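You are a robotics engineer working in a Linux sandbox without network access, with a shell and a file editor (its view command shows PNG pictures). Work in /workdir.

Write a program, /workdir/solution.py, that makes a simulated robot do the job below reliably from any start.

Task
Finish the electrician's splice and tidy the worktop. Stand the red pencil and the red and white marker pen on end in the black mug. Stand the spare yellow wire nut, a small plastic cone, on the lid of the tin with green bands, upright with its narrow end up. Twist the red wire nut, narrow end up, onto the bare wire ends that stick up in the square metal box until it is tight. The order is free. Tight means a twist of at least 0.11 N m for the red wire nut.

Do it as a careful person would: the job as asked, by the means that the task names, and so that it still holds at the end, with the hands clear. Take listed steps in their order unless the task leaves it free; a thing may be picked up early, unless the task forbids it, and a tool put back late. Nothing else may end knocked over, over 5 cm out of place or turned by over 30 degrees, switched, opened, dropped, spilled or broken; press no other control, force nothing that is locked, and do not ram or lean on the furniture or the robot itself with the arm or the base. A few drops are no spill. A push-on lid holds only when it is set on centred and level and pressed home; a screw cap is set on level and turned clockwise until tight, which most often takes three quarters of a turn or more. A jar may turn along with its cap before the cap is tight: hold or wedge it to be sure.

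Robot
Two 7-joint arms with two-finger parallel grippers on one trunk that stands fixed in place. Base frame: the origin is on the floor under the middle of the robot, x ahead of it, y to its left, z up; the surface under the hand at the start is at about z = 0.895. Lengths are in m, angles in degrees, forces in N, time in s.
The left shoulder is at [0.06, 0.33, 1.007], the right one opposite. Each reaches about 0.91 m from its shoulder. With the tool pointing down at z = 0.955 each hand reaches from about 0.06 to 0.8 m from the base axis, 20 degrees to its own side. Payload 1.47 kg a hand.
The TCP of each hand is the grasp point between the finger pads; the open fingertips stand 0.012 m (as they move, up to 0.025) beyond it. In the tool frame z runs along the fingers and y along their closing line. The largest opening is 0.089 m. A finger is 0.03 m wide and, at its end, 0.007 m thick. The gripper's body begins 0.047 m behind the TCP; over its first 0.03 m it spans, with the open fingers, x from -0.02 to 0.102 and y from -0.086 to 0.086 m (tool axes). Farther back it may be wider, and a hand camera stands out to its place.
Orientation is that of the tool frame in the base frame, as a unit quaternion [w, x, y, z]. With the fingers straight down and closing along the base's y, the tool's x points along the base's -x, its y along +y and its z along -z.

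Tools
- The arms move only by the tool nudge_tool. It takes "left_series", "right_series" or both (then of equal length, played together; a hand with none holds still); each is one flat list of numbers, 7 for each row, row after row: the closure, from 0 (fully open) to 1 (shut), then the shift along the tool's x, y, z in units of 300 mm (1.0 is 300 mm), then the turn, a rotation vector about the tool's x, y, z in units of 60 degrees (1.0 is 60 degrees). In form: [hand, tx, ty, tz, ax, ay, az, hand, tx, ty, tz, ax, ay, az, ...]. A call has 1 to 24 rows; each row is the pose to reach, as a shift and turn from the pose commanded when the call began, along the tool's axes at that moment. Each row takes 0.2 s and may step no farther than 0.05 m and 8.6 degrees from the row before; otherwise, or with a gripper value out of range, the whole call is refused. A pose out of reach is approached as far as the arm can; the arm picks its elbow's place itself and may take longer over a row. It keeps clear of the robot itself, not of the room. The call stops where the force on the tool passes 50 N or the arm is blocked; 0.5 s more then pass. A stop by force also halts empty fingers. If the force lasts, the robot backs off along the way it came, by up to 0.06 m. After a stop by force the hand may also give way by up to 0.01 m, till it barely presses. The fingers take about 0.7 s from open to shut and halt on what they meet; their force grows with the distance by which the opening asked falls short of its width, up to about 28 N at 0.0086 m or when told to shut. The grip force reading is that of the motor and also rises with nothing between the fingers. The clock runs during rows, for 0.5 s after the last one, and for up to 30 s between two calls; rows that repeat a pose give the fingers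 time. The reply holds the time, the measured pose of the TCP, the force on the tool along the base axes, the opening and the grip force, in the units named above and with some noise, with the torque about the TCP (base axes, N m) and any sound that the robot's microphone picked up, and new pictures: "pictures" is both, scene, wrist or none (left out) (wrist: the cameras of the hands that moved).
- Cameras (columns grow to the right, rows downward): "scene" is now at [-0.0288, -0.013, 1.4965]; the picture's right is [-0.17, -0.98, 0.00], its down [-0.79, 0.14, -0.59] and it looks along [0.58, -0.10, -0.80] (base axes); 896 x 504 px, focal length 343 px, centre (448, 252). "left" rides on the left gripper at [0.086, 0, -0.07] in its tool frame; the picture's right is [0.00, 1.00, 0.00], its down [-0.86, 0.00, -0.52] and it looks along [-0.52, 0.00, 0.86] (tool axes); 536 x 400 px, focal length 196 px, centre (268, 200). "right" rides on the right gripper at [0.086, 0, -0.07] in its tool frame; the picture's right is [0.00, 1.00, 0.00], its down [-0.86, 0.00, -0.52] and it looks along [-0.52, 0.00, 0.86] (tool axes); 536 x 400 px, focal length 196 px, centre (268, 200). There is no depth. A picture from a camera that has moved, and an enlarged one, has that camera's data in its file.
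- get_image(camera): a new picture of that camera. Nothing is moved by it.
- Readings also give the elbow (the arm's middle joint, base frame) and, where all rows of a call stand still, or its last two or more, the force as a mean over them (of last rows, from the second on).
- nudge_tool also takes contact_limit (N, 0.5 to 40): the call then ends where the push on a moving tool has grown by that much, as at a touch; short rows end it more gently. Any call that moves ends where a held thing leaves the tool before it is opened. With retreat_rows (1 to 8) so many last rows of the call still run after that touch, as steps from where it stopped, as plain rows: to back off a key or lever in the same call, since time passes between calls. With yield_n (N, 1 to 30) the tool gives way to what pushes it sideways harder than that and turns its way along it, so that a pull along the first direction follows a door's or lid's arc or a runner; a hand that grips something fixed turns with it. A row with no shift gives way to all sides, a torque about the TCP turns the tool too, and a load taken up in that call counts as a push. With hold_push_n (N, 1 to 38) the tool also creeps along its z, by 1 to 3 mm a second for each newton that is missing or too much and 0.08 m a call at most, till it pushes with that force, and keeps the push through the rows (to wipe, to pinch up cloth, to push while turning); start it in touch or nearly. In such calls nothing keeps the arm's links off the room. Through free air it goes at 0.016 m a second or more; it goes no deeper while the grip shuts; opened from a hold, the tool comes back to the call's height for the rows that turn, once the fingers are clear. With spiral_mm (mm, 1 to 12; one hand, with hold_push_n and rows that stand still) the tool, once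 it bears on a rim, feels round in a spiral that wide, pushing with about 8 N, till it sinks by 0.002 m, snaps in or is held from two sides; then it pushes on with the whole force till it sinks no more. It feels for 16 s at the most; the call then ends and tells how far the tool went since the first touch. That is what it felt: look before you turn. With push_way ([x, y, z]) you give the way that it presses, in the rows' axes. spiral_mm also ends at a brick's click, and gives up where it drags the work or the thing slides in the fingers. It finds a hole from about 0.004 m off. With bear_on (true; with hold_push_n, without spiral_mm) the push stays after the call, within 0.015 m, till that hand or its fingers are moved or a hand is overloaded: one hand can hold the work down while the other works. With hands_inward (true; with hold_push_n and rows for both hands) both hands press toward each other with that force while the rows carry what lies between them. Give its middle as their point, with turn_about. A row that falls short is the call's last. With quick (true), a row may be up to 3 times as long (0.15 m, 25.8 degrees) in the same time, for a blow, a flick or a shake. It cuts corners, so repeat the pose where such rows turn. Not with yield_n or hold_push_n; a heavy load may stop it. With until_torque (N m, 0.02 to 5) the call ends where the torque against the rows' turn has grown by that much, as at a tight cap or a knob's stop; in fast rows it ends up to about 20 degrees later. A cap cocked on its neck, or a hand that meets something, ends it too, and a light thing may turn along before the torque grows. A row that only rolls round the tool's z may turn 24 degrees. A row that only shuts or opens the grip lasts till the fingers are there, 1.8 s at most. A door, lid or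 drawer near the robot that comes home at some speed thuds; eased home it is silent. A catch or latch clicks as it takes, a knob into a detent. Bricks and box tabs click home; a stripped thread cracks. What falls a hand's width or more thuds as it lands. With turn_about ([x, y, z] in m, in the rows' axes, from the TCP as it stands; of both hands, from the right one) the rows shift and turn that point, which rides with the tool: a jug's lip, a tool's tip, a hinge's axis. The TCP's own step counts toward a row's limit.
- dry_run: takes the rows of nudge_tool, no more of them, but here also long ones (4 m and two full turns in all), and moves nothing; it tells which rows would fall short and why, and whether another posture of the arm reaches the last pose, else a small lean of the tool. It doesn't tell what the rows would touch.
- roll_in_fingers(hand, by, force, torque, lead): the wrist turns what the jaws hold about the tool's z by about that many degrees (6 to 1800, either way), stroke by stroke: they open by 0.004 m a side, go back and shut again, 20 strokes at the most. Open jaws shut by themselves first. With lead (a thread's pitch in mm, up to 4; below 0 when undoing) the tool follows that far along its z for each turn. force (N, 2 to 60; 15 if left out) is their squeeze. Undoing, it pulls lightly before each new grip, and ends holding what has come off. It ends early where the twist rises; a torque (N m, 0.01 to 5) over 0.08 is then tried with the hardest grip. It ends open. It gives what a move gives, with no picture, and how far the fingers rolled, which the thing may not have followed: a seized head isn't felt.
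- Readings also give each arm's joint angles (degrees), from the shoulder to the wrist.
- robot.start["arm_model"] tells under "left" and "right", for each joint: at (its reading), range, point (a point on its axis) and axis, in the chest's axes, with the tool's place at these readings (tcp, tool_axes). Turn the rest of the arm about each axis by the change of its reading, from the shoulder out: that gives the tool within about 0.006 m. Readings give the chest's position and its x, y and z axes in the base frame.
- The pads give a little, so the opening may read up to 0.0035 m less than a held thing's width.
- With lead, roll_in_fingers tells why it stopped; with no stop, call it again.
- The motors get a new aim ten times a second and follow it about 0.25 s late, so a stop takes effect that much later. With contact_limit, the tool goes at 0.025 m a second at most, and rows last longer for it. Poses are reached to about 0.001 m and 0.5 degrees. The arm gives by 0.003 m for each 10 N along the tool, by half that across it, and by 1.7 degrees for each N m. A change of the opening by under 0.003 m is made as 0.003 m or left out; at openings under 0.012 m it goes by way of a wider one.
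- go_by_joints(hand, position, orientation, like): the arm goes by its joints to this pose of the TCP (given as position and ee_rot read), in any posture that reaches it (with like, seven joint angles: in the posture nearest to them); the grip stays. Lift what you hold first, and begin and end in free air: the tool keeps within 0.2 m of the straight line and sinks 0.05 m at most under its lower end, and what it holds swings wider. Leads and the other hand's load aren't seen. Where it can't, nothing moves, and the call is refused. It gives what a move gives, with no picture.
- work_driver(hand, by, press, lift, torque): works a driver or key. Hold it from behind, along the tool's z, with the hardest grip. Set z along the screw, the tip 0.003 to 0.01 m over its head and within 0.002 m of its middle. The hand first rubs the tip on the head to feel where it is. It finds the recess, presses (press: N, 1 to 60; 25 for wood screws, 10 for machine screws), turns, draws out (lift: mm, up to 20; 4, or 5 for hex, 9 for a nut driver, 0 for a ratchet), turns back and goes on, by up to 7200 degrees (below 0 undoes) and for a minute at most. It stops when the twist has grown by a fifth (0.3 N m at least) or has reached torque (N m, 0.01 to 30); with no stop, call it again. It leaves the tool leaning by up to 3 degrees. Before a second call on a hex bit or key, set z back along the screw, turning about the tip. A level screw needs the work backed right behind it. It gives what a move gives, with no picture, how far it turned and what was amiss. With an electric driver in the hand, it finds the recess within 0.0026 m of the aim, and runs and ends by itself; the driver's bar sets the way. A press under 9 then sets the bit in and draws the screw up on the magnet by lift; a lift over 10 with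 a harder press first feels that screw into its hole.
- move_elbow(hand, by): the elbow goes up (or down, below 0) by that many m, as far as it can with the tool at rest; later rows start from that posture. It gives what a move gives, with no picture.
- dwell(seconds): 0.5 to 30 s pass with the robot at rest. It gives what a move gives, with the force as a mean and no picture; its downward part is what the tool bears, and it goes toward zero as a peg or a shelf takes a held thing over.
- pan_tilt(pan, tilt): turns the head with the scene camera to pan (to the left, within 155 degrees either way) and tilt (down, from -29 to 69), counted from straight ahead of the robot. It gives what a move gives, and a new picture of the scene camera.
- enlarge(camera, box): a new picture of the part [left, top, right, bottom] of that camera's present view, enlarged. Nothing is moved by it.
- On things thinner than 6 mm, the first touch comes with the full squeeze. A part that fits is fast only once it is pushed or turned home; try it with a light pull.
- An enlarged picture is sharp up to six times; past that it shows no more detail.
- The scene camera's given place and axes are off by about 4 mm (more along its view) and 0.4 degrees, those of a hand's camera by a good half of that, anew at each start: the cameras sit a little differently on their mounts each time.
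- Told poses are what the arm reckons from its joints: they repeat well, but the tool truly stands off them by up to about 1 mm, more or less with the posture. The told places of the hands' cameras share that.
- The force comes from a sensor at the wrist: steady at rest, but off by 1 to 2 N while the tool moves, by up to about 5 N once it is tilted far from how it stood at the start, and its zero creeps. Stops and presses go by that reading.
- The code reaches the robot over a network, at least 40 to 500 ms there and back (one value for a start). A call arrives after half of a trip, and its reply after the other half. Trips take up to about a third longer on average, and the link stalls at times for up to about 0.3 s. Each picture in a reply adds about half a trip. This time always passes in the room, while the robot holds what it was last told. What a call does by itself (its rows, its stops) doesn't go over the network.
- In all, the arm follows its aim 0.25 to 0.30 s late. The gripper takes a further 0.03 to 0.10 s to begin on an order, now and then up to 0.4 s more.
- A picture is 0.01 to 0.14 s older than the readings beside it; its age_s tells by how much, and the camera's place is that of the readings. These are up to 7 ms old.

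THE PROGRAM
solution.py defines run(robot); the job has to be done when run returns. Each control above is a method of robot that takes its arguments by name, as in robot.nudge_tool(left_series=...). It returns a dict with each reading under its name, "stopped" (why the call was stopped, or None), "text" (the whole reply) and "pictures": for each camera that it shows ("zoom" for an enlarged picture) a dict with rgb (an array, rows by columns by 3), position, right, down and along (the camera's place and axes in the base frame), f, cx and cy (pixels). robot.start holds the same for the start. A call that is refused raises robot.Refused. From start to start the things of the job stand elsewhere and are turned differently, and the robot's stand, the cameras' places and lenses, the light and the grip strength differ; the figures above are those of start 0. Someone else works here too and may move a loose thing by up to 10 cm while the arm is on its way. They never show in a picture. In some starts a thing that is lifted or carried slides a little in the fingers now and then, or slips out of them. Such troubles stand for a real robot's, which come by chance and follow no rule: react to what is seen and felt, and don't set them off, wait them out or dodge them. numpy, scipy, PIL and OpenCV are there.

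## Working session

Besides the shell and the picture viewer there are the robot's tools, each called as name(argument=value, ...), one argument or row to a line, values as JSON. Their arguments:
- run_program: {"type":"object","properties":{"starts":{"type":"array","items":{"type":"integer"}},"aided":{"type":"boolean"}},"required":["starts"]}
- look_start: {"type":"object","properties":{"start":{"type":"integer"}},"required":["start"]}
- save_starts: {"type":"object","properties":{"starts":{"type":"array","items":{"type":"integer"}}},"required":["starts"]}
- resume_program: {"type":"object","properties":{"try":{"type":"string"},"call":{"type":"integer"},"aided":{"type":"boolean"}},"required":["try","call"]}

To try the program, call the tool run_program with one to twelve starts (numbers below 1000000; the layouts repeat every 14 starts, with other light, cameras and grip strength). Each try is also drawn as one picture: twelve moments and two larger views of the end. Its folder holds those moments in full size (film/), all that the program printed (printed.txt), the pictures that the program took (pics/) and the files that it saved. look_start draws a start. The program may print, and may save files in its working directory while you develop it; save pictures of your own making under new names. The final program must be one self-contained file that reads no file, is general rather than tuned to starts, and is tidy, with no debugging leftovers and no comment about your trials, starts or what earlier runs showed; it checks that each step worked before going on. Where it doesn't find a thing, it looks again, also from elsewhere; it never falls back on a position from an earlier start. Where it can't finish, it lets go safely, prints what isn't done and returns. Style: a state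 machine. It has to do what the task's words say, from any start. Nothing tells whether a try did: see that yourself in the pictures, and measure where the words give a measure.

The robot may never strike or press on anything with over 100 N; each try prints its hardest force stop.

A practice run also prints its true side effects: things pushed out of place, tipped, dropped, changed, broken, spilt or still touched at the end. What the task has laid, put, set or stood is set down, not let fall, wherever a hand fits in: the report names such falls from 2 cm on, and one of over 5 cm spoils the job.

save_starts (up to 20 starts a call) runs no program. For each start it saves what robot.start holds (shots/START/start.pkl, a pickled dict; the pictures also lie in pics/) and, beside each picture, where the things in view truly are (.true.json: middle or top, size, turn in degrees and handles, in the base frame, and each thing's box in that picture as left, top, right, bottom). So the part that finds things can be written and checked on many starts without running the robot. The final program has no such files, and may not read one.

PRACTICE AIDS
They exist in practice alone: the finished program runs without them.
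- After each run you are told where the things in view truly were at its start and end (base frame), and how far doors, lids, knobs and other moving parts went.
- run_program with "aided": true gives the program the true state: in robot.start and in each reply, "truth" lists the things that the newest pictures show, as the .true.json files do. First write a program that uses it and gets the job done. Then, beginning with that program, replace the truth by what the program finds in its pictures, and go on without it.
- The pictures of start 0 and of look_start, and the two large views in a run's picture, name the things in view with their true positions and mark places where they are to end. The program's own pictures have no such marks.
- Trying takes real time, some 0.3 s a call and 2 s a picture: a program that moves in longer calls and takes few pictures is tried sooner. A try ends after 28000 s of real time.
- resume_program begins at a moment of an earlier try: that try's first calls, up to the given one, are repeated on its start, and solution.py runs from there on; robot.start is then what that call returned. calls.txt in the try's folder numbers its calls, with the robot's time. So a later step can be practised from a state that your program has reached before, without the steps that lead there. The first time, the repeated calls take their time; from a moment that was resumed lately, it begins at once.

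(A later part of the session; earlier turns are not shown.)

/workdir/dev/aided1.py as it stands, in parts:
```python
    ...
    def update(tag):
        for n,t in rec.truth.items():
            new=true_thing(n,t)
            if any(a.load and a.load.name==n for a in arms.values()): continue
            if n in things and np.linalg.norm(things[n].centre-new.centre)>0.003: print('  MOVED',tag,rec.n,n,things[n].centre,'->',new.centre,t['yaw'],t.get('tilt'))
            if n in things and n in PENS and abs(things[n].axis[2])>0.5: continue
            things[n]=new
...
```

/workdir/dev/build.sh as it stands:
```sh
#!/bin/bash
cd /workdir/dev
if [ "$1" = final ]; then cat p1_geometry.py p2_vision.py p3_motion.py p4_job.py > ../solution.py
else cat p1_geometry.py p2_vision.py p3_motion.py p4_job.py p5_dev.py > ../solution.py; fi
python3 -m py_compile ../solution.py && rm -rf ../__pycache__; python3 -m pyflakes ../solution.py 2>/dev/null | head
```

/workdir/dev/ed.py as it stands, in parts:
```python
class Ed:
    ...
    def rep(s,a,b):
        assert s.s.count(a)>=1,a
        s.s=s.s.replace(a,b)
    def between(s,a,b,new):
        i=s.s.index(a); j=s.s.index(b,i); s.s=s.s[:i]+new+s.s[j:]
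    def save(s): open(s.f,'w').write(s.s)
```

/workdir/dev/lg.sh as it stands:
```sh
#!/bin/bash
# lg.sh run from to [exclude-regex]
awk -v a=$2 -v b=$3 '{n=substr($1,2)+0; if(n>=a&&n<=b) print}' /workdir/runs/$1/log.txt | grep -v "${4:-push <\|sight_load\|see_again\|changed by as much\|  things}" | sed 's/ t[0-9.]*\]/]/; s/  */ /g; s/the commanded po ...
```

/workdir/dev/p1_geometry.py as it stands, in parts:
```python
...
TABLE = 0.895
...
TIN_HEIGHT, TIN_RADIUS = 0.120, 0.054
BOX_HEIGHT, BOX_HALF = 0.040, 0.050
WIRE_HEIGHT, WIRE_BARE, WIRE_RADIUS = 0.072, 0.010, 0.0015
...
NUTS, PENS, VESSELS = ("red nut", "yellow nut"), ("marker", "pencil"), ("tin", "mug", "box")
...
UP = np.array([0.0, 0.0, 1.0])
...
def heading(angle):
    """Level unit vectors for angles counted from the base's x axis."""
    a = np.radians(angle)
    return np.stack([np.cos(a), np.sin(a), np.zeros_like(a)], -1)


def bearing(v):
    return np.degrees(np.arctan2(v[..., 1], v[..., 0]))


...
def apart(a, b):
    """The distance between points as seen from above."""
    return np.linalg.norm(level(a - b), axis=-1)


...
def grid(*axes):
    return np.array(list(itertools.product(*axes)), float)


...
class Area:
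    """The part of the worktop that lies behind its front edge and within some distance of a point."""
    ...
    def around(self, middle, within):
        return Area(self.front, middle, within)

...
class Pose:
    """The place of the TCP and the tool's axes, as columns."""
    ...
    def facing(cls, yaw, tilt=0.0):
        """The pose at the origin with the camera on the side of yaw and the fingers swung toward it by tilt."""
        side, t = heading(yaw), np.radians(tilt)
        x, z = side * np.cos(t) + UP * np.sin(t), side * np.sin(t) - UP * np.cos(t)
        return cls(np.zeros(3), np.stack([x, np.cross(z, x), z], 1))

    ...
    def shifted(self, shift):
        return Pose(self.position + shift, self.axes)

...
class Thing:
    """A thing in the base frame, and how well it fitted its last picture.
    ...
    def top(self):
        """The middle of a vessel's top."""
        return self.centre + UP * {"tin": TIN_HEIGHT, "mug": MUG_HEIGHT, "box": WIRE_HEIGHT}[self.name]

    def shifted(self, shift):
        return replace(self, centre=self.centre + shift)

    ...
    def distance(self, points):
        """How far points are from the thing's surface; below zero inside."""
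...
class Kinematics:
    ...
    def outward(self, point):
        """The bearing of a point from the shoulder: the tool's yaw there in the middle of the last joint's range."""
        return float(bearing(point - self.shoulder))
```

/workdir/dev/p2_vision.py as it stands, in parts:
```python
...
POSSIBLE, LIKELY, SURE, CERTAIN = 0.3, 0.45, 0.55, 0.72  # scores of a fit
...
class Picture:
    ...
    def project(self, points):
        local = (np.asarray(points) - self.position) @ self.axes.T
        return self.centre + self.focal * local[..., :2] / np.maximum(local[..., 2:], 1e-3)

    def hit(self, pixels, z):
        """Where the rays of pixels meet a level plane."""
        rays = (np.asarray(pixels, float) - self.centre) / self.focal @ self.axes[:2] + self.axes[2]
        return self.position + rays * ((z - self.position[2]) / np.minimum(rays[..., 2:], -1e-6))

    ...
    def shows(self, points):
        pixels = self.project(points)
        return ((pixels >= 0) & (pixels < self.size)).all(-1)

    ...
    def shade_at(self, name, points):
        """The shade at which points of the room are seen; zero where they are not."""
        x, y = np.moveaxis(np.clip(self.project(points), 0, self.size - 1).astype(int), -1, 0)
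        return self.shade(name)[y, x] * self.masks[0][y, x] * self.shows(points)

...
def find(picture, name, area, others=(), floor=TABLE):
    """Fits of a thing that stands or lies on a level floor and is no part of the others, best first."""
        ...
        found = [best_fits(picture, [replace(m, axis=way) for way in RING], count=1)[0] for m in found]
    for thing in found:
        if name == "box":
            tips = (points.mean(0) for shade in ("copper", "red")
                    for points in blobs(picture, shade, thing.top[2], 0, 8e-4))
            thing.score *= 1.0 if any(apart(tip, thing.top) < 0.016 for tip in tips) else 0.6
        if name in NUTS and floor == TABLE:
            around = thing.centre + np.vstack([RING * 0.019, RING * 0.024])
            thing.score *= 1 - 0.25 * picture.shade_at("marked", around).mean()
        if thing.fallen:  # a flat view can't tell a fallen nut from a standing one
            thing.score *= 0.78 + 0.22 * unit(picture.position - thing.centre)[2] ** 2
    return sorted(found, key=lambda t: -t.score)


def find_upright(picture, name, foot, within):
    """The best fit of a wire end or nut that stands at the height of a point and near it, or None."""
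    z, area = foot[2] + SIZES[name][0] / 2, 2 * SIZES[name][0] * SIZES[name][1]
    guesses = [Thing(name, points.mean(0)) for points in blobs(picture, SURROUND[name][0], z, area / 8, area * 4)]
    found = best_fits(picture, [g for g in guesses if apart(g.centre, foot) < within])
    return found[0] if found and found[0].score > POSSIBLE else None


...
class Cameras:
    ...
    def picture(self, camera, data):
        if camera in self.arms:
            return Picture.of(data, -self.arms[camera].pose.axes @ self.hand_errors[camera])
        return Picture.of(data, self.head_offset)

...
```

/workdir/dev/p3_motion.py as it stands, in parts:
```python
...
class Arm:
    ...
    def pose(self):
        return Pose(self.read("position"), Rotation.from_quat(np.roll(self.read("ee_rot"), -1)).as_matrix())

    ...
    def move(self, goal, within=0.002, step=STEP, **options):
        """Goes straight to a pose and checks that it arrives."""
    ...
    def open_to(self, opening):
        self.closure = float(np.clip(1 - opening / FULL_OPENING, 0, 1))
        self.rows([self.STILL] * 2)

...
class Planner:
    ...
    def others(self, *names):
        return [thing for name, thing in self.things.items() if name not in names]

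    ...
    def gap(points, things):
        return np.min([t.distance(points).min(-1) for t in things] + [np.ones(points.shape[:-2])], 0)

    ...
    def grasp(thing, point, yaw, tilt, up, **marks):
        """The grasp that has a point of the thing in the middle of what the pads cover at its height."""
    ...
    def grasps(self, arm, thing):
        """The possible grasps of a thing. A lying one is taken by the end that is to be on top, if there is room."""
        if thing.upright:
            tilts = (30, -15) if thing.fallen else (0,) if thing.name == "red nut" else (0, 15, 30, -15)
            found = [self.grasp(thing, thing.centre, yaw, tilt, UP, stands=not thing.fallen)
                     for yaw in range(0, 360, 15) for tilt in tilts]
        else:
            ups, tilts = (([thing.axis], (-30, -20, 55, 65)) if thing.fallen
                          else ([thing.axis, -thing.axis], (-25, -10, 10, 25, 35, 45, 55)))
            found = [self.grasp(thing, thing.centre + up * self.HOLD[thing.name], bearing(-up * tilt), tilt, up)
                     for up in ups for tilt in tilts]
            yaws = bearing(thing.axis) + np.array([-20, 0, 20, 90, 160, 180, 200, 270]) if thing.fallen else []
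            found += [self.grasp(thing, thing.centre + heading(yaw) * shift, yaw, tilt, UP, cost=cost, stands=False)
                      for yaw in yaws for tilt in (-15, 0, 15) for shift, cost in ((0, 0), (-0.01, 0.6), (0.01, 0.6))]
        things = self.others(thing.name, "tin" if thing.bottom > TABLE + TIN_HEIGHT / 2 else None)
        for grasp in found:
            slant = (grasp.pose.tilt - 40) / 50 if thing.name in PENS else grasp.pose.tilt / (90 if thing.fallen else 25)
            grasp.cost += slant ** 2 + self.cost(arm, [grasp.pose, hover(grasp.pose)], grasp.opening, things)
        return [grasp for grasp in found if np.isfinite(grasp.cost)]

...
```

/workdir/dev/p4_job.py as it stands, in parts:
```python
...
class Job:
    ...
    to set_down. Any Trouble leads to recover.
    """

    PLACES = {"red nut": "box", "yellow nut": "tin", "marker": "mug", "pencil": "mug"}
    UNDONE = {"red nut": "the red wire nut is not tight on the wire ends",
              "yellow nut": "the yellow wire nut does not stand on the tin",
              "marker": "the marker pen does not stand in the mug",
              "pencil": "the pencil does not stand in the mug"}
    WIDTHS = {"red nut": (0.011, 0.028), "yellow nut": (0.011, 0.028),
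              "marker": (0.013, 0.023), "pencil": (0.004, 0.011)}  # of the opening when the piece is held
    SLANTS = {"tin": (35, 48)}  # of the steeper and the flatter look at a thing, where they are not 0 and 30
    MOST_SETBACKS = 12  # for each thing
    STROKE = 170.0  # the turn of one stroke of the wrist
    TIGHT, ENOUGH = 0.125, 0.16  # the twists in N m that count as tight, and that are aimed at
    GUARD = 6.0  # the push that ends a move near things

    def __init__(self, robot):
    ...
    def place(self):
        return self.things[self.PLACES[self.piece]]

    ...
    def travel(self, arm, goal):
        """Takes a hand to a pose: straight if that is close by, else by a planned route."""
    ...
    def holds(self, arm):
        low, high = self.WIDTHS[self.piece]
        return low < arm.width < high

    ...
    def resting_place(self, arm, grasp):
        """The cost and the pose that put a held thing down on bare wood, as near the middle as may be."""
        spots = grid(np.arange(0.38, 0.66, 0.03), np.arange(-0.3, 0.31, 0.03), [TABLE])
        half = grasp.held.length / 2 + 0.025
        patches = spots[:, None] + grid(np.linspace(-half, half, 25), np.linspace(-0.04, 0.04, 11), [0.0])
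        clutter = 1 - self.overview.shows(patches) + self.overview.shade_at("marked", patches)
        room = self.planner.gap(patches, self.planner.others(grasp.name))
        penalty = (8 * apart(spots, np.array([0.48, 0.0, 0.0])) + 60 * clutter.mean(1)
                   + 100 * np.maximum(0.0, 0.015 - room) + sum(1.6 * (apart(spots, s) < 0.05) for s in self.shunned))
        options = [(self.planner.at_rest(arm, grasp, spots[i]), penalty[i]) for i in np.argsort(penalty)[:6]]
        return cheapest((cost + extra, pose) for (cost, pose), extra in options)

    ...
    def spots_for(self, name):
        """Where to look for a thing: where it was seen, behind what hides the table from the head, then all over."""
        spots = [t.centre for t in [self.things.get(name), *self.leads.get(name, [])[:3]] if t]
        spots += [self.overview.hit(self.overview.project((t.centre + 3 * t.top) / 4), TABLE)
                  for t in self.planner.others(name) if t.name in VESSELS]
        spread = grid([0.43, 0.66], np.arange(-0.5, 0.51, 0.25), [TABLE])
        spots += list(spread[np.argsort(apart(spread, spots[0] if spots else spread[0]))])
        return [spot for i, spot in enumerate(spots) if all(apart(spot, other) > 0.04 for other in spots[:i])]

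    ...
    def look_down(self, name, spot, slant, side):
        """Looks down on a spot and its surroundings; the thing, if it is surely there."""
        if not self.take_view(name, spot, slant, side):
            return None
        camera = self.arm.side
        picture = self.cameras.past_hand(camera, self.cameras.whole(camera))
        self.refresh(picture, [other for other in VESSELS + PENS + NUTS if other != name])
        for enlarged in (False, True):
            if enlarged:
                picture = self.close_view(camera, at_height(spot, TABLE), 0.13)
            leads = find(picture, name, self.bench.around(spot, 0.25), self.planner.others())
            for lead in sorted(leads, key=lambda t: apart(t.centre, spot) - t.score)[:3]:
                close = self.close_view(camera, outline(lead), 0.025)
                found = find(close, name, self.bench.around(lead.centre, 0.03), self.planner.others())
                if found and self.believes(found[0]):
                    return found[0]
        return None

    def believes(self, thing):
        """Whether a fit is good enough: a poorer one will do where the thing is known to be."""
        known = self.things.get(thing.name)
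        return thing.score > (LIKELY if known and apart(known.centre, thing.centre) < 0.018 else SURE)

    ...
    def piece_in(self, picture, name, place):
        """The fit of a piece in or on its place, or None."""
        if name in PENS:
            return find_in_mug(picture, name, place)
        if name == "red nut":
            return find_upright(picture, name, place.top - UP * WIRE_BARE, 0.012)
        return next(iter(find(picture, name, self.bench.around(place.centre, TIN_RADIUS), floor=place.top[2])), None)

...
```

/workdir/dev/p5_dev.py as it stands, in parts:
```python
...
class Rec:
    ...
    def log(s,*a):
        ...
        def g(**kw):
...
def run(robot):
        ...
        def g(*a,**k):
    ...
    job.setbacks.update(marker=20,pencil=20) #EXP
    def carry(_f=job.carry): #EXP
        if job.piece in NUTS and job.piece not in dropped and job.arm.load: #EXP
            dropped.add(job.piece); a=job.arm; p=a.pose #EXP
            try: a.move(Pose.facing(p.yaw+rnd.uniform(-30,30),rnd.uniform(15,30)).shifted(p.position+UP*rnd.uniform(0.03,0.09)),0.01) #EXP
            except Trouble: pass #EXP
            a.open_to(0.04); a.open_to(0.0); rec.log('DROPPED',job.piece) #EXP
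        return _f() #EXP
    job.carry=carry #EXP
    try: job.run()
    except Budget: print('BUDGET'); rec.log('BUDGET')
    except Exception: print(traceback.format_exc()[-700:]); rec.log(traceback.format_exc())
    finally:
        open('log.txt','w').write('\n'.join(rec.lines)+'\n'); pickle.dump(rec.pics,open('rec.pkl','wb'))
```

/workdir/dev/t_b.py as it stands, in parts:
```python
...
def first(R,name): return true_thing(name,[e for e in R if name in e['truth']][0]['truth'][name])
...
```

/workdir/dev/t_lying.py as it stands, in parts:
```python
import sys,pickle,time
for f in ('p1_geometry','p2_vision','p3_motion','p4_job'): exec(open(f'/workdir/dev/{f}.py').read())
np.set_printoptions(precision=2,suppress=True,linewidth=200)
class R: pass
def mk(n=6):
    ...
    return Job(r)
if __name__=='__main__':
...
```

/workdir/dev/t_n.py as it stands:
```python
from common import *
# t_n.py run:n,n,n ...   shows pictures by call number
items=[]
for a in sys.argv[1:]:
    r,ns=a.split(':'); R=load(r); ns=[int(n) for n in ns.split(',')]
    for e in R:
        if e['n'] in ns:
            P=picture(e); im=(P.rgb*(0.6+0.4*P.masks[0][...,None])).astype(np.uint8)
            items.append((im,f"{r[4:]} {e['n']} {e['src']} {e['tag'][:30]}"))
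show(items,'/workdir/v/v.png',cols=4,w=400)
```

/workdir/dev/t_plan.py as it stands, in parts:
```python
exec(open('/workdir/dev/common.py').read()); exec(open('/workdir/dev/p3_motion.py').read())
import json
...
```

```bash
cd /workdir/dev; cat ed.py; cat > /tmp/e.py <<'E'
import sys; sys.path.insert(0,'/workdir/dev')
from ed import Ed
e=Ed('p2_vision.py')
e.rep('''            thing.score *= 1 - 0.25 * picture.shade_at("marked", around).mean()
''','''            thing.score *= np.mean(picture.shows(around) - 0.25 * picture.shade_at("marked", around))
''')
e.save()
e=Ed('p4_job.py')
e.rep('''        """Whether a fit is good enough: a poorer one will do where the thing is known to be."""
        known = self.things.get(thing.name)
''','''        """Whether a fit is good enough: a poorer one will do where the thing is known to be, but never for a nut."""
        if thing.name in NUTS:  # other small parts look much like one
            return thing.score > CERTAIN
        known = self.things.get(thing.name)
''')
e.rep('''        penalty = (8 * apart(spots, np.array([0.48, 0.0, 0.0])) + 60 * clutter.mean(1)
                   + 100 * np.maximum(0.0, 0.015 - room) + sum(1.6 * (apart(spots, s) < 0.05) for s in self.shunned))
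''','''        hand_room = self.planner.gap(spots[:, None] + UP * 0.06, self.planner.others(grasp.name, "box", *PENS, *NUTS))
        penalty = (8 * apart(spots, np.array([0.48, 0.0, 0.0])) + 60 * clutter.mean(1)
                   + 100 * np.maximum(0.0, 0.015 - room) + 20 * np.maximum(0.0, 0.13 - hand_room)
                   + sum(1.6 * (apart(spots, spot) < 0.05) for spot in self.shunned))
''')
e.save()
E
python3 /tmp/e.py; cd ../runs; grep -H "  things" 0{14,16,17,19,20}_*/log.txt | python3 -c "
import sys,re,numpy as np
G=[];B=[]
for l in sys.stdin:
    for m in re.finditer(r'<(yellow nut|red nut) \[(.*?)\] ax \[(.*?)\] s([\d.]+) err \[(.*?)\]',l):
        e=np.linalg.norm(np.array(m[5].split(),float)); (G if e<25 else B).append((l[:11],l.split('[')[1].split()[0],m[1],float(m[4]),m[2]))
for b in sorted(B,key=lambda b:-b[3])[:14]: print(b)
print(len(G),len(B),np.percentile([g[3] for g in G],[2,10,50]))
"
```

```text
class Ed:
    def __init__(s,f): s.f=f; s.s=open(f).read()
    def rep(s,a,b):
        assert s.s.count(a)>=1,a
        s.s=s.s.replace(a,b)
    def between(s,a,b,new):
        i=s.s.index(a); j=s.s.index(b,i); s.s=s.s[:i]+new+s.s[j:]
    def save(s): open(s.f,'w').write(s.s)
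('020_start65', '15', 'red nut', 0.93, '0.539 0.117 0.908')
('020_start65', '140', 'red nut', 0.87, '0.577 0.05  0.908')
('020_start65', '54', 'red nut', 0.84, '0.538 0.116 0.902')
('020_start57', '450', 'yellow nut', 0.64, ' 0.703 -0.275  0.902')
('020_start57', '384', 'yellow nut', 0.6, ' 0.705 -0.284  0.908')
('020_start57', '509', 'yellow nut', 0.59, ' 0.707 -0.292  0.902')
('020_start57', '635', 'yellow nut', 0.59, ' 0.705 -0.275  0.902')
('020_start57', '825', 'yellow nut', 0.57, ' 0.705 -0.294  0.902')
('020_start65', '262', 'yellow nut', 0.57, ' 0.727 -0.287  0.902')
('020_start65', '339', 'yellow nut', 0.57, ' 0.733 -0.283  0.902')
('020_start65', '473', 'yellow nut', 0.57, ' 0.734 -0.285  0.902')
('020_start57', '570', 'yellow nut', 0.56, ' 0.705 -0.293  0.902')
('020_start57', '764', 'yellow nut', 0.56, ' 0.706 -0.284  0.902')
('020_start65', '402', 'yellow nut', 0.56, ' 0.734 -0.283  0.902')
355 16 [0.    0.594 0.85 ]
```

```bash
cd /workdir/dev; W=330 ./lg.sh 020_start62 120 260 'carried\|TRUTH in hand\|stopped nudge\|   fit\|   find' | grep -v "STATE carry\|STATE grip\|STATE survey\|STATE approach\|  things" | head -40; grep "  things" ../runs/020_start62/log.txt | tail -1 | cut -c1-700; grep "no hand" -B3 ../runs/020_start62/log.txt | cut -c1-200 | tail -12
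```

```text
[125] push <pose [0.651 0.189 0.99 ] yaw 267 tilt -0> z 0.9897 tz 0.02
[133] push <pose [0.65 0.189 0.988] yaw 267 tilt -0> z 0.9882 tz 0.01
[141] push <pose [0.65 0.189 0.988] yaw 51 tilt 0> z 0.9881 tz -0.09
[142] push <pose [0.65 0.189 0.988] yaw 46 tilt 0> z 0.988 tz 0.15
[143] push <pose [0.65 0.189 0.988] yaw 40 tilt 0> z 0.988 tz 0.18
[143] draw_tight True
[147] STATE check red nut left q [13 27 0 70 0 82 53]
[150] look_down <box [0.651 0.188 0.895] ax [1. 0.04 0. ] s0.85 err [0.5 0.3]>
[151] look_at_place <red nut [0.651 0.188 0.97 ] ax [0. 0. 1.] s0.89 err [ 0.8 -0.1]>
[151] STATE locate yellow nut left q [ 9 0 5 102 0 63 0]
[154] look_down <tin [ 0.525 -0.306 0.895] ax [1. 0. 0.] s0.89 err [ 0. -1.]>
[154] look_at_place None
[157] look_down <yellow nut [ 0.707 -0.235 0.902] ax [ 0.99 -0.12 0. ] s0.55 err [49.5 51.8]>
[160] look_down <yellow nut [ 0.711 -0.231 0.902] ax [ 0.3 -0.95 0. ] s0.56 err [53. 55.7]>
[164] grasp (right, <pose [ 0.714 -0.241 0.923] yaw -73 tilt -20>, 5.5395, False)
[169] see_again <yellow nut [ 0.702 -0.228 0.902] ax [ 0.24 -0.97 0. ] s0.62 err [44.2 59.3]>
[172] TRUTH moved pencil [0.603, -0.181, 0.899] -> [ 0.566 -0.091 0.899] -5.0 86 since 171
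[172] TROUBLE the right hand was stopped: stopped in row 8 (right hand): the force on the tool changed by as much as was asked; 
[172] STATE recover yellow nut right q [-3 43 7 61 15 80 76]
[182] things <tin [ 0.525 -0.309 0.895] ax [1. 0. 0.] s0.95 err [ 0. -4.]> <mug [0.462 0.299 0.895] ax [ 0.96 -0.28 0. ] s0.84 err [3.1 4.4]> <box [0.651 0.188 0.895] ax [1. 0.04 0. ] s0.85 err [0.5 0.3]> <marker [0.649 0.073 0.904] ax [-0.88 -0.47 0. ] s0.92 err [6.3 0. ]> <pencil [ 0.578 -0.093 0.899] ax [ 1. -0.08 0. ] s0.87 
[182] STATE locate yellow nut right q [-51 -18 -4 92 -1 105 -65]
[186] look_down <tin [ 0.525 -0.303 0.895] ax [1. 0. 0.] s0.75 err [0. 2.]>
[186] look_at_place None
[192] look_down <yellow nut [ 0.658 -0.286 0.908] ax [0. 0. 1.] s0.77 err [0.2 0.9]>
[193] grasp (right, <pose [ 0.658 -0.286 0.924] yaw 0 tilt 0>, 0.0094, False)
[196] see_again <yellow nut [ 0.658 -0.286 0.908] ax [0. 0. 1.] s0.95 err [-0.2 0.9]>
[206] DROPPED yellow nut
[206] TROUBLE it is no longer in the fingers
[206] STATE recover yellow nut right q [ 10 5 -4 113 -8 34 15]
[216] things <tin [ 0.525 -0.304 0.895] ax [1. 0. 0.] s0.95 err [0. 1.]> <mug [0.463 0.303 0.895] ax [ 0.97 -0.26 0. ] s0.84 err [3.6 7.5]> <box [0.651 0.188 0.895] ax [1. 0.04 0. ] s0.85 err [0.5 0.3]> <marker [0.649 0.078 0.904] ax [-0.88 -0.48 0. ] s0.92 err [5.6 4.8]> <pencil [ 0.577 -0.089 0.899] ax [ 1. -0.08 0. ] s0.88 er
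[216] STATE locate yellow nut right q [-52 -18 -4 93 -1 105 -66]
[221] look_down <tin [ 0.527 -0.306 0.895] ax [1. 0. 0.] s0.95 err [ 2. -1.]>
[221] look_at_place None
[224] look_down <yellow nut [ 0.559 -0.248 0.902] ax [ 0.57 -0.82 0. ] s0.89 err [ 1.6 -0.1]>
[225] TROUBLE no hand can take it where it lies; the others go first
[225] STATE recover yellow nut right q [ 52 -23 -1 133 -48 73 103]
[235] things <tin [ 0.525 -0.308 0.895] ax [1. 0. 0.] s0.95 err [ 0. -3.]> <mug [0.462 0.299 0.895] ax [ 0.97 -0.26 0. ] s0.84 err [2.7 3.7]> <box [0.651 0.188 0.895] ax [1. 0.04 0. ] s0.85 err [0.5 0.3]> <marker [0.649 0.075 0.904] ax [-0.88 -0.48 0. ] s0.92 err [6. 1.7]> <pencil [ 0.578 -0.092 0.899] ax [ 1. -0.08 0. ] s0.87 e
[235] STATE locate yellow nut right q [-51 -18 -4 93 -1 105 -65]
[238] look_down <tin [ 0.525 -0.303 0.895] ax [1. 0. 0.] s0.75 err [0. 2.]>
[238] look_at_place None
[452 t715.6]   things <tin [ 0.525 -0.311  0.895] ax [1. 0. 0.] s0.95 err [ 0. -6.]> <mug [0.462 0.298 0.895] ax [ 0.96 -0.28  0.  ] s0.84 err [3.3 2.7]> <box [0.651 0.188 0.895] ax [1.   0.04 0.  ] s0.85 err [0.5 0.3]> <marker [0.65  0.071 0.904] ax [-0.88 -0.47  0.  ] s0.92 err [ 6.5 -2. ]> <pencil [ 0.578 -0.095  0.899] ax [ 1.   -0.08  0.  ] s0.88 err [11.6 -3.8]> <red nut [0.651 0.188 0.97 ] ax [0. 0. 1.] s0.89 err [ 0.8 -0.1]> <yellow nut [ 0.559 -0.248  0.902] ax [ 0.57 -0.82  0.  ] s0.90 err [ 1.6 -0.3]>
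[370 t602.9]    look_down <yellow nut [ 0.559 -0.248  0.902] ax [ 0.57 -0.82  0.  ] s0.90 err [ 1.7 -0.1]>
[371 t602.9] TROUBLE no hand can take it where it lies; the others go first
--
[412 t660.9]    look_down <tin [ 0.525 -0.303  0.895] ax [1. 0. 0.] s0.76 err [0. 2.]>
[412 t660.9]    look_at_place None
[419 t672.3]    look_down <yellow nut [ 0.559 -0.248  0.902] ax [ 0.57 -0.82  0.  ] s0.90 err [ 1.9 -0.2]>
[420 t672.3] TROUBLE no hand can take it where it lies; the others go first
--
[434 t693.0]    look_down <tin [ 0.525 -0.303  0.895] ax [1. 0. 0.] s0.75 err [0. 2.]>
[434 t693.0]    look_at_place None
[441 t704.6]    look_down <yellow nut [ 0.559 -0.248  0.902] ax [ 0.57 -0.82  0.  ] s0.90 err [ 1.6 -0.3]>
[442 t704.6] TROUBLE no hand can take it where it lies; the others go first
```

```bash
cd /workdir/dev; cat t_lying3.py; cat > /tmp/e.py <<'E'
import sys; sys.path.insert(0,'/workdir/dev')
from ed import Ed
e=Ed('p3_motion.py')
e.rep('''            yaws = bearing(thing.axis) + np.array([-20, 0, 20, 90, 160, 180, 200, 270]) if thing.fallen else []
            found += [self.grasp(thing, thing.centre + heading(yaw) * shift, yaw, tilt, UP, cost=cost, stands=False)
                      for yaw in yaws for tilt in (-15, 0, 15) for shift, cost in ((0, 0), (-0.01, 0.6), (0.01, 0.6))]
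''','''            ways = grid(range(0, 360, 90), (-20, 0, 20), (-15, 0, 15), (-0.01, 0, 0.01)) if thing.fallen else []
            for side, skew, tilt, shift in ways:
                yaw = bearing(thing.axis) + side + skew
                found.append(self.grasp(thing, thing.centre + heading(yaw) * shift, yaw, tilt, UP,
                                        cost=60 * abs(shift) + abs(skew) / 40, stands=False))
''')
e.save()
e=Ed('p4_job.py')
e.rep('(0.011, 0.028)','(0.011, 0.031)')
e.save()
E
python3 /tmp/e.py; cat > t_z.py <<'E'
from t_lying import *
J=mk(6); P=J.planner
J.things.update(tin=Thing('tin',np.array([.525,-.305,TABLE]),heading(0.)))
nut=Thing('yellow nut',np.array([.559,-.248,TABLE+.0074]),heading(-55.))
t=time.time()
for a in J.arms.values():
    for g in P.grasps(a,nut): print(a.side,round(g.pose.yaw),round(g.pose.tilt),round(g.cost,2),g.stands)
print(time.time()-t)
for b in range(0,360,45):
    row=[]
    for rel in (0,30,50,70,90,120,150,180):
        ax=heading(float(b+rel)); gap=.013*abs(np.cos(np.radians(rel)))+.008*abs(np.sin(np.radians(rel)))
        nut=Thing('yellow nut',J.things['tin'].centre+heading(float(b))*(.054+gap)+UP*.0074,ax)
        row.append(min([g.cost for a in J.arms.values() for g in P.grasps(a,nut)]+[np.inf]))
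    print(b,np.round(row,1))
E
python3 t_z.py
```

```text
from t_lying import *
J=mk(); P=J.planner
J.things.update(tin=Thing('tin',np.array([.525,-.305,TABLE]),heading(0.)),mug=Thing('mug',np.array([.459,.295,TABLE]),heading(-16.)),box=Thing('box',np.array([.65,.19,TABLE]),heading(0.)))
def row(c):
    s=''
    for yaw in range(0,360,60):
        nut=Thing('yellow nut',c+UP*.0074,heading(yaw+5.))
        if P.gap(np.linspace(*nut.ends,5)[None],P.others())[0]<.0074: s+=' '; continue
        G=[(g.cost+3*(not g.stands),g,a) for a in J.arms.values() for g in P.grasps(a,nut)]
        if not G: s+='.'; continue
        k,g,a=cheapest(G); ch='S' if g.stands else 'L'; s+=ch if g.cost<4 else ch.lower()
    return s
t=time.time()
for n,ds in (('tin',(.066,.08,.1)),('box',(.062,.08)),('mug',(.052,.07))):
    for d in ds: print(n,d,'|'.join(row(J.things[n].centre+heading(b)*d) for b in (range(0,360,45) if n!='box' else range(0,360,90))),flush=True)
print('|'.join(row(np.array([x,y,TABLE])) for x,y in ((.4,0),(.5,0),(.7,0),(.76,-.1),(.7,-.45),(.4,-.5),(.6,.5))),time.time()-t)
right 55 -15 3.59 False
0.2840585708618164
0 [2.9 3.8 5.3 3.2 3.8 4.1 3.8 2.9]
45 [2.9 3.8 5.3 3.2 3.8 4.1 3.8 2.9]
90 [3.1 4.2 5.3 3.3 3.9 4.6 3.8 3.1]
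135 [3.  3.9 5.3 3.2 3.9 4.2 3.8 3. ]
180 [4.8 5.6 6.  4.9 5.5 5.9 5.2 4.8]
225 [3.1 3.9 5.7 3.3 4.  4.2 4.1 3.1]
270 [3.2 3.9 inf 3.5 4.6 4.2 6.2 3.2]
315 [2.9 3.8 5.3 3.2 3.9 4.1 3.8 2.9]
```

```bash
cd /workdir/dev; cat t_inbox.py; python3 t_n.py 020_start62:150,151 020_start57:83,233; grep -h "TRUTH moved red nut" ../runs/01[2-7]_*/log.txt | cut -c1-130 | head -40
```

```text
src=open('/workdir/dev/t_plan.py').read().split("if __name__")[0]; exec(src)
rng=np.random.default_rng(0); ok=[]
for k in range(24):
    s=k%14
    st=pickle.load(open(f'/workdir/shots/{s}/start.pkl','rb')); link=Link(FakeRobot(st)); arms={h:Arm(link,h) for h in('left','right')}
    things=layout(s); plan=Planner(things,arms.values()); b=things['box']
    while True:
        o=rng.uniform(-.04,.04,2); n=Thing('red nut',b.centre+b.axis*o[0]+np.cross(UP,b.axis)*o[1]+UP*.008,unit(heading(rng.uniform(0,360))-.13*UP))
        if b.distance(n.ends).min()>.006: break
    things['red nut']=n
    ok.append(min([g.cost for a in arms.values() for g in plan.grasps(a,n)],default=99))
print(np.round(ok))
[143 t146.3]   TRUTH moved red nut [0.642, 0.147, 0.97] -> [0.645 0.151 0.97 ] 121.0 6 since 142
[144 t147.9]   TRUTH moved red nut [0.645, 0.151, 0.97] -> [0.665 0.162 0.907] -134.0 90 since 143
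```

View /workdir/v/v.png

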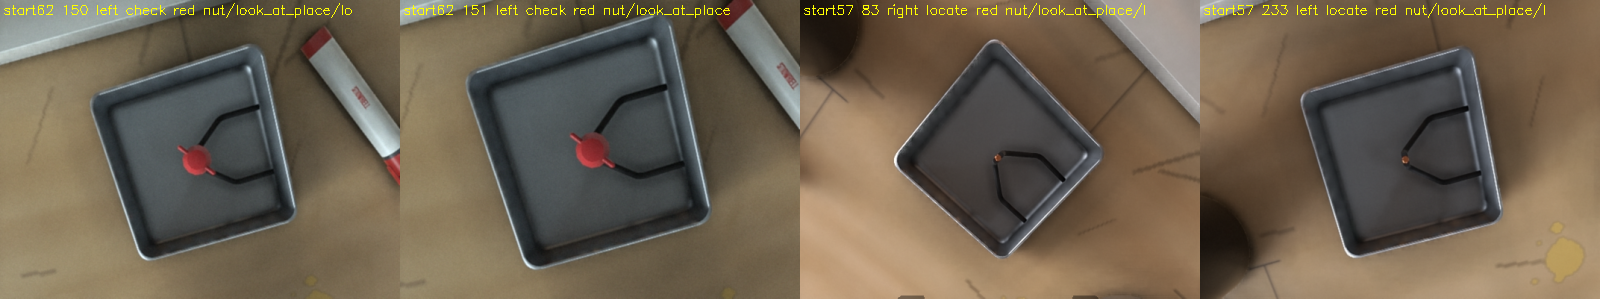

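```bash
cd /workdir/dev; cat > t_z.py <<'E'
from t_lying import *
J=mk(6); P=J.planner
b=J.things['box']=Thing('box',np.array([.63,.17,TABLE]),heading(10.))
rng=np.random.default_rng(0); ok=[]
for k in range(40):
    while True:
        o=rng.uniform(-.04,.04,2); n=Thing('red nut',b.centre+b.axis*o[0]+np.cross(UP,b.axis)*o[1]+UP*.012,heading(rng.uniform(0,360)))
        if b.distance(np.linspace(*n.ends,5)).min()>.008: break
    G=[g for a in J.arms.values() for g in P.grasps(a,n)]
    ok.append(min([g.cost for g in G],default=99))
print(np.round(ok))
E
python3 t_z.py; grep -l "TRUTH moved red nut \[0.645" ../runs/*/log.txt
```

```text
[99.  7.  6.  5. 99. 99. 99. 99.  5.  6.  5.  5.  5.  5.  6. 99.  6.  6.  6.  7.  5. 99.  5.  5. 99.  5.  5.  6. 99. 99.  5. 99. 99. 99. 99. 99.  5.  5. 99. 99.]
../runs/013_start21/log.txt
```

```bash
cd /workdir/dev; cat > /tmp/e.py <<'E'
import sys; sys.path.insert(0,'/workdir/dev')
from ed import Ed
e=Ed('p1_geometry.py')
e.rep('BOX_HEIGHT, BOX_HALF = 0.040, 0.050','BOX_HEIGHT, BOX_HALF, BOX_FLOOR = 0.040, 0.050, 0.004')
e.save()
e=Ed('p2_vision.py')
e.rep('''def find_upright(''','''def find_on(picture, name, vessel):
    """Fits of a nut on the tin's lid or on the box's floor, best first."""
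    height, within = (TIN_HEIGHT, TIN_RADIUS) if vessel.name == "tin" else (BOX_FLOOR, 1.1 * BOX_HALF)
    return find(picture, name, Area().around(vessel.centre, within), floor=TABLE + height)


def find_loose(picture, name, area, others):
    """Fits of a thing on the table, best first; a nut may also have fallen onto the tin or into the box."""
    found = find(picture, name, area, others)
    for vessel in others:
        if name in NUTS and vessel.name in ("tin", "box"):
            found += [nut for nut in find_on(picture, name, vessel) if area.holds(nut.centre)]
    return sorted(found, key=lambda t: -t.score)


def find_upright(''')
e.save()
e=Ed('p4_job.py')
e.rep('leads = find(picture, name, self.bench.around(spot, 0.25)','leads = find_loose(picture, name, self.bench.around(spot, 0.25)')
e.rep('found = find(close, name,','found = find_loose(close, name,')
e.rep('''next(iter(find(picture, name, self.bench.around(place.centre, TIN_RADIUS), floor=place.top[2])), None)''','''next(iter(find_on(picture, name, place)), None)''')
e.rep('''        """Where to look for a thing: where it was seen, behind what hides the table from the head, then all over."""
        spots = [t.centre for t in [self.things.get(name), *self.leads.get(name, [])[:3]] if t]
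        spots += [self.overview.hit(self.overview.project((t.centre + 3 * t.top) / 4), TABLE)
                  for t in self.planner.others(name) if t.name in VESSELS]
''','''        """Where to look for a thing: where it was seen, behind and in what hides it from the head, then all over."""
        spots = [t.centre for t in [self.things.get(name), *self.leads.get(name, [])[:3]] if t]
        vessels = [t for t in self.planner.others(name) if t.name in VESSELS]
        spots += [self.overview.hit(self.overview.project((t.centre + 3 * t.top) / 4), TABLE) for t in vessels]
        spots += [t.centre for t in vessels if t.name == "box" and name in NUTS]
''')
e.save()
e=Ed('p5_dev.py')
e.between("            try: a.move(Pose.facing(p.yaw+rnd","    job.carry=carry",'''            where=rnd.choice(['box','box','tin','near']); rec.log('DROP at',where) #EXP
            try: #EXP
                if where=='near': a.move(Pose.facing(p.yaw+rnd.uniform(-30,30),rnd.uniform(15,30)).shifted(p.position+UP*rnd.uniform(0.03,0.09)),0.01) #EXP
                else: #EXP
                    v=job.things[where]; o=heading(rnd.uniform(0,360))*(0.026 if where=='box' else 0.01) #EXP
                    job.travel(a,Pose.facing(a.model.outward(v.centre),15).shifted(v.top+o+UP*0.045)) #EXP
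            except Trouble: pass #EXP
            a.open_to(0.04); a.open_to(0.0); rec.log('DROPPED',job.piece) #EXP
        return _f() #EXP
''')
e.save()
E
python3 /tmp/e.py; ./build.sh; grep -n "EXP" p5_dev.py | cut -c1-150
```

```text
94:    import random; rnd=random.Random(int(abs(robot.start['left_position'][0]*1e4))); dropped=set() #EXP
95:    job.setbacks.update(marker=20,pencil=20) #EXP
96:    def carry(_f=job.carry): #EXP
97:        if job.piece in NUTS and job.piece not in dropped and job.arm.load: #EXP
98:            dropped.add(job.piece); a=job.arm; p=a.pose #EXP
99:            where=rnd.choice(['box','box','tin','near']); rec.log('DROP at',where) #EXP
100:            try: #EXP
101:                if where=='near': a.move(Pose.facing(p.yaw+rnd.uniform(-30,30),rnd.uniform(15,30)).shifted(p.position+UP*rnd.uniform(0.03,0.09)),0
102:                else: #EXP
103:                    v=job.things[where]; o=heading(rnd.uniform(0,360))*(0.026 if where=='box' else 0.01) #EXP
104:                    job.travel(a,Pose.facing(a.model.outward(v.centre),15).shifted(v.top+o+UP*0.045)) #EXP
105:            except Trouble: pass #EXP
106:            a.open_to(0.04); a.open_to(0.0); rec.log('DROPPED',job.piece) #EXP
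107:        return _f() #EXP
108:    job.carry=carry #EXP
```

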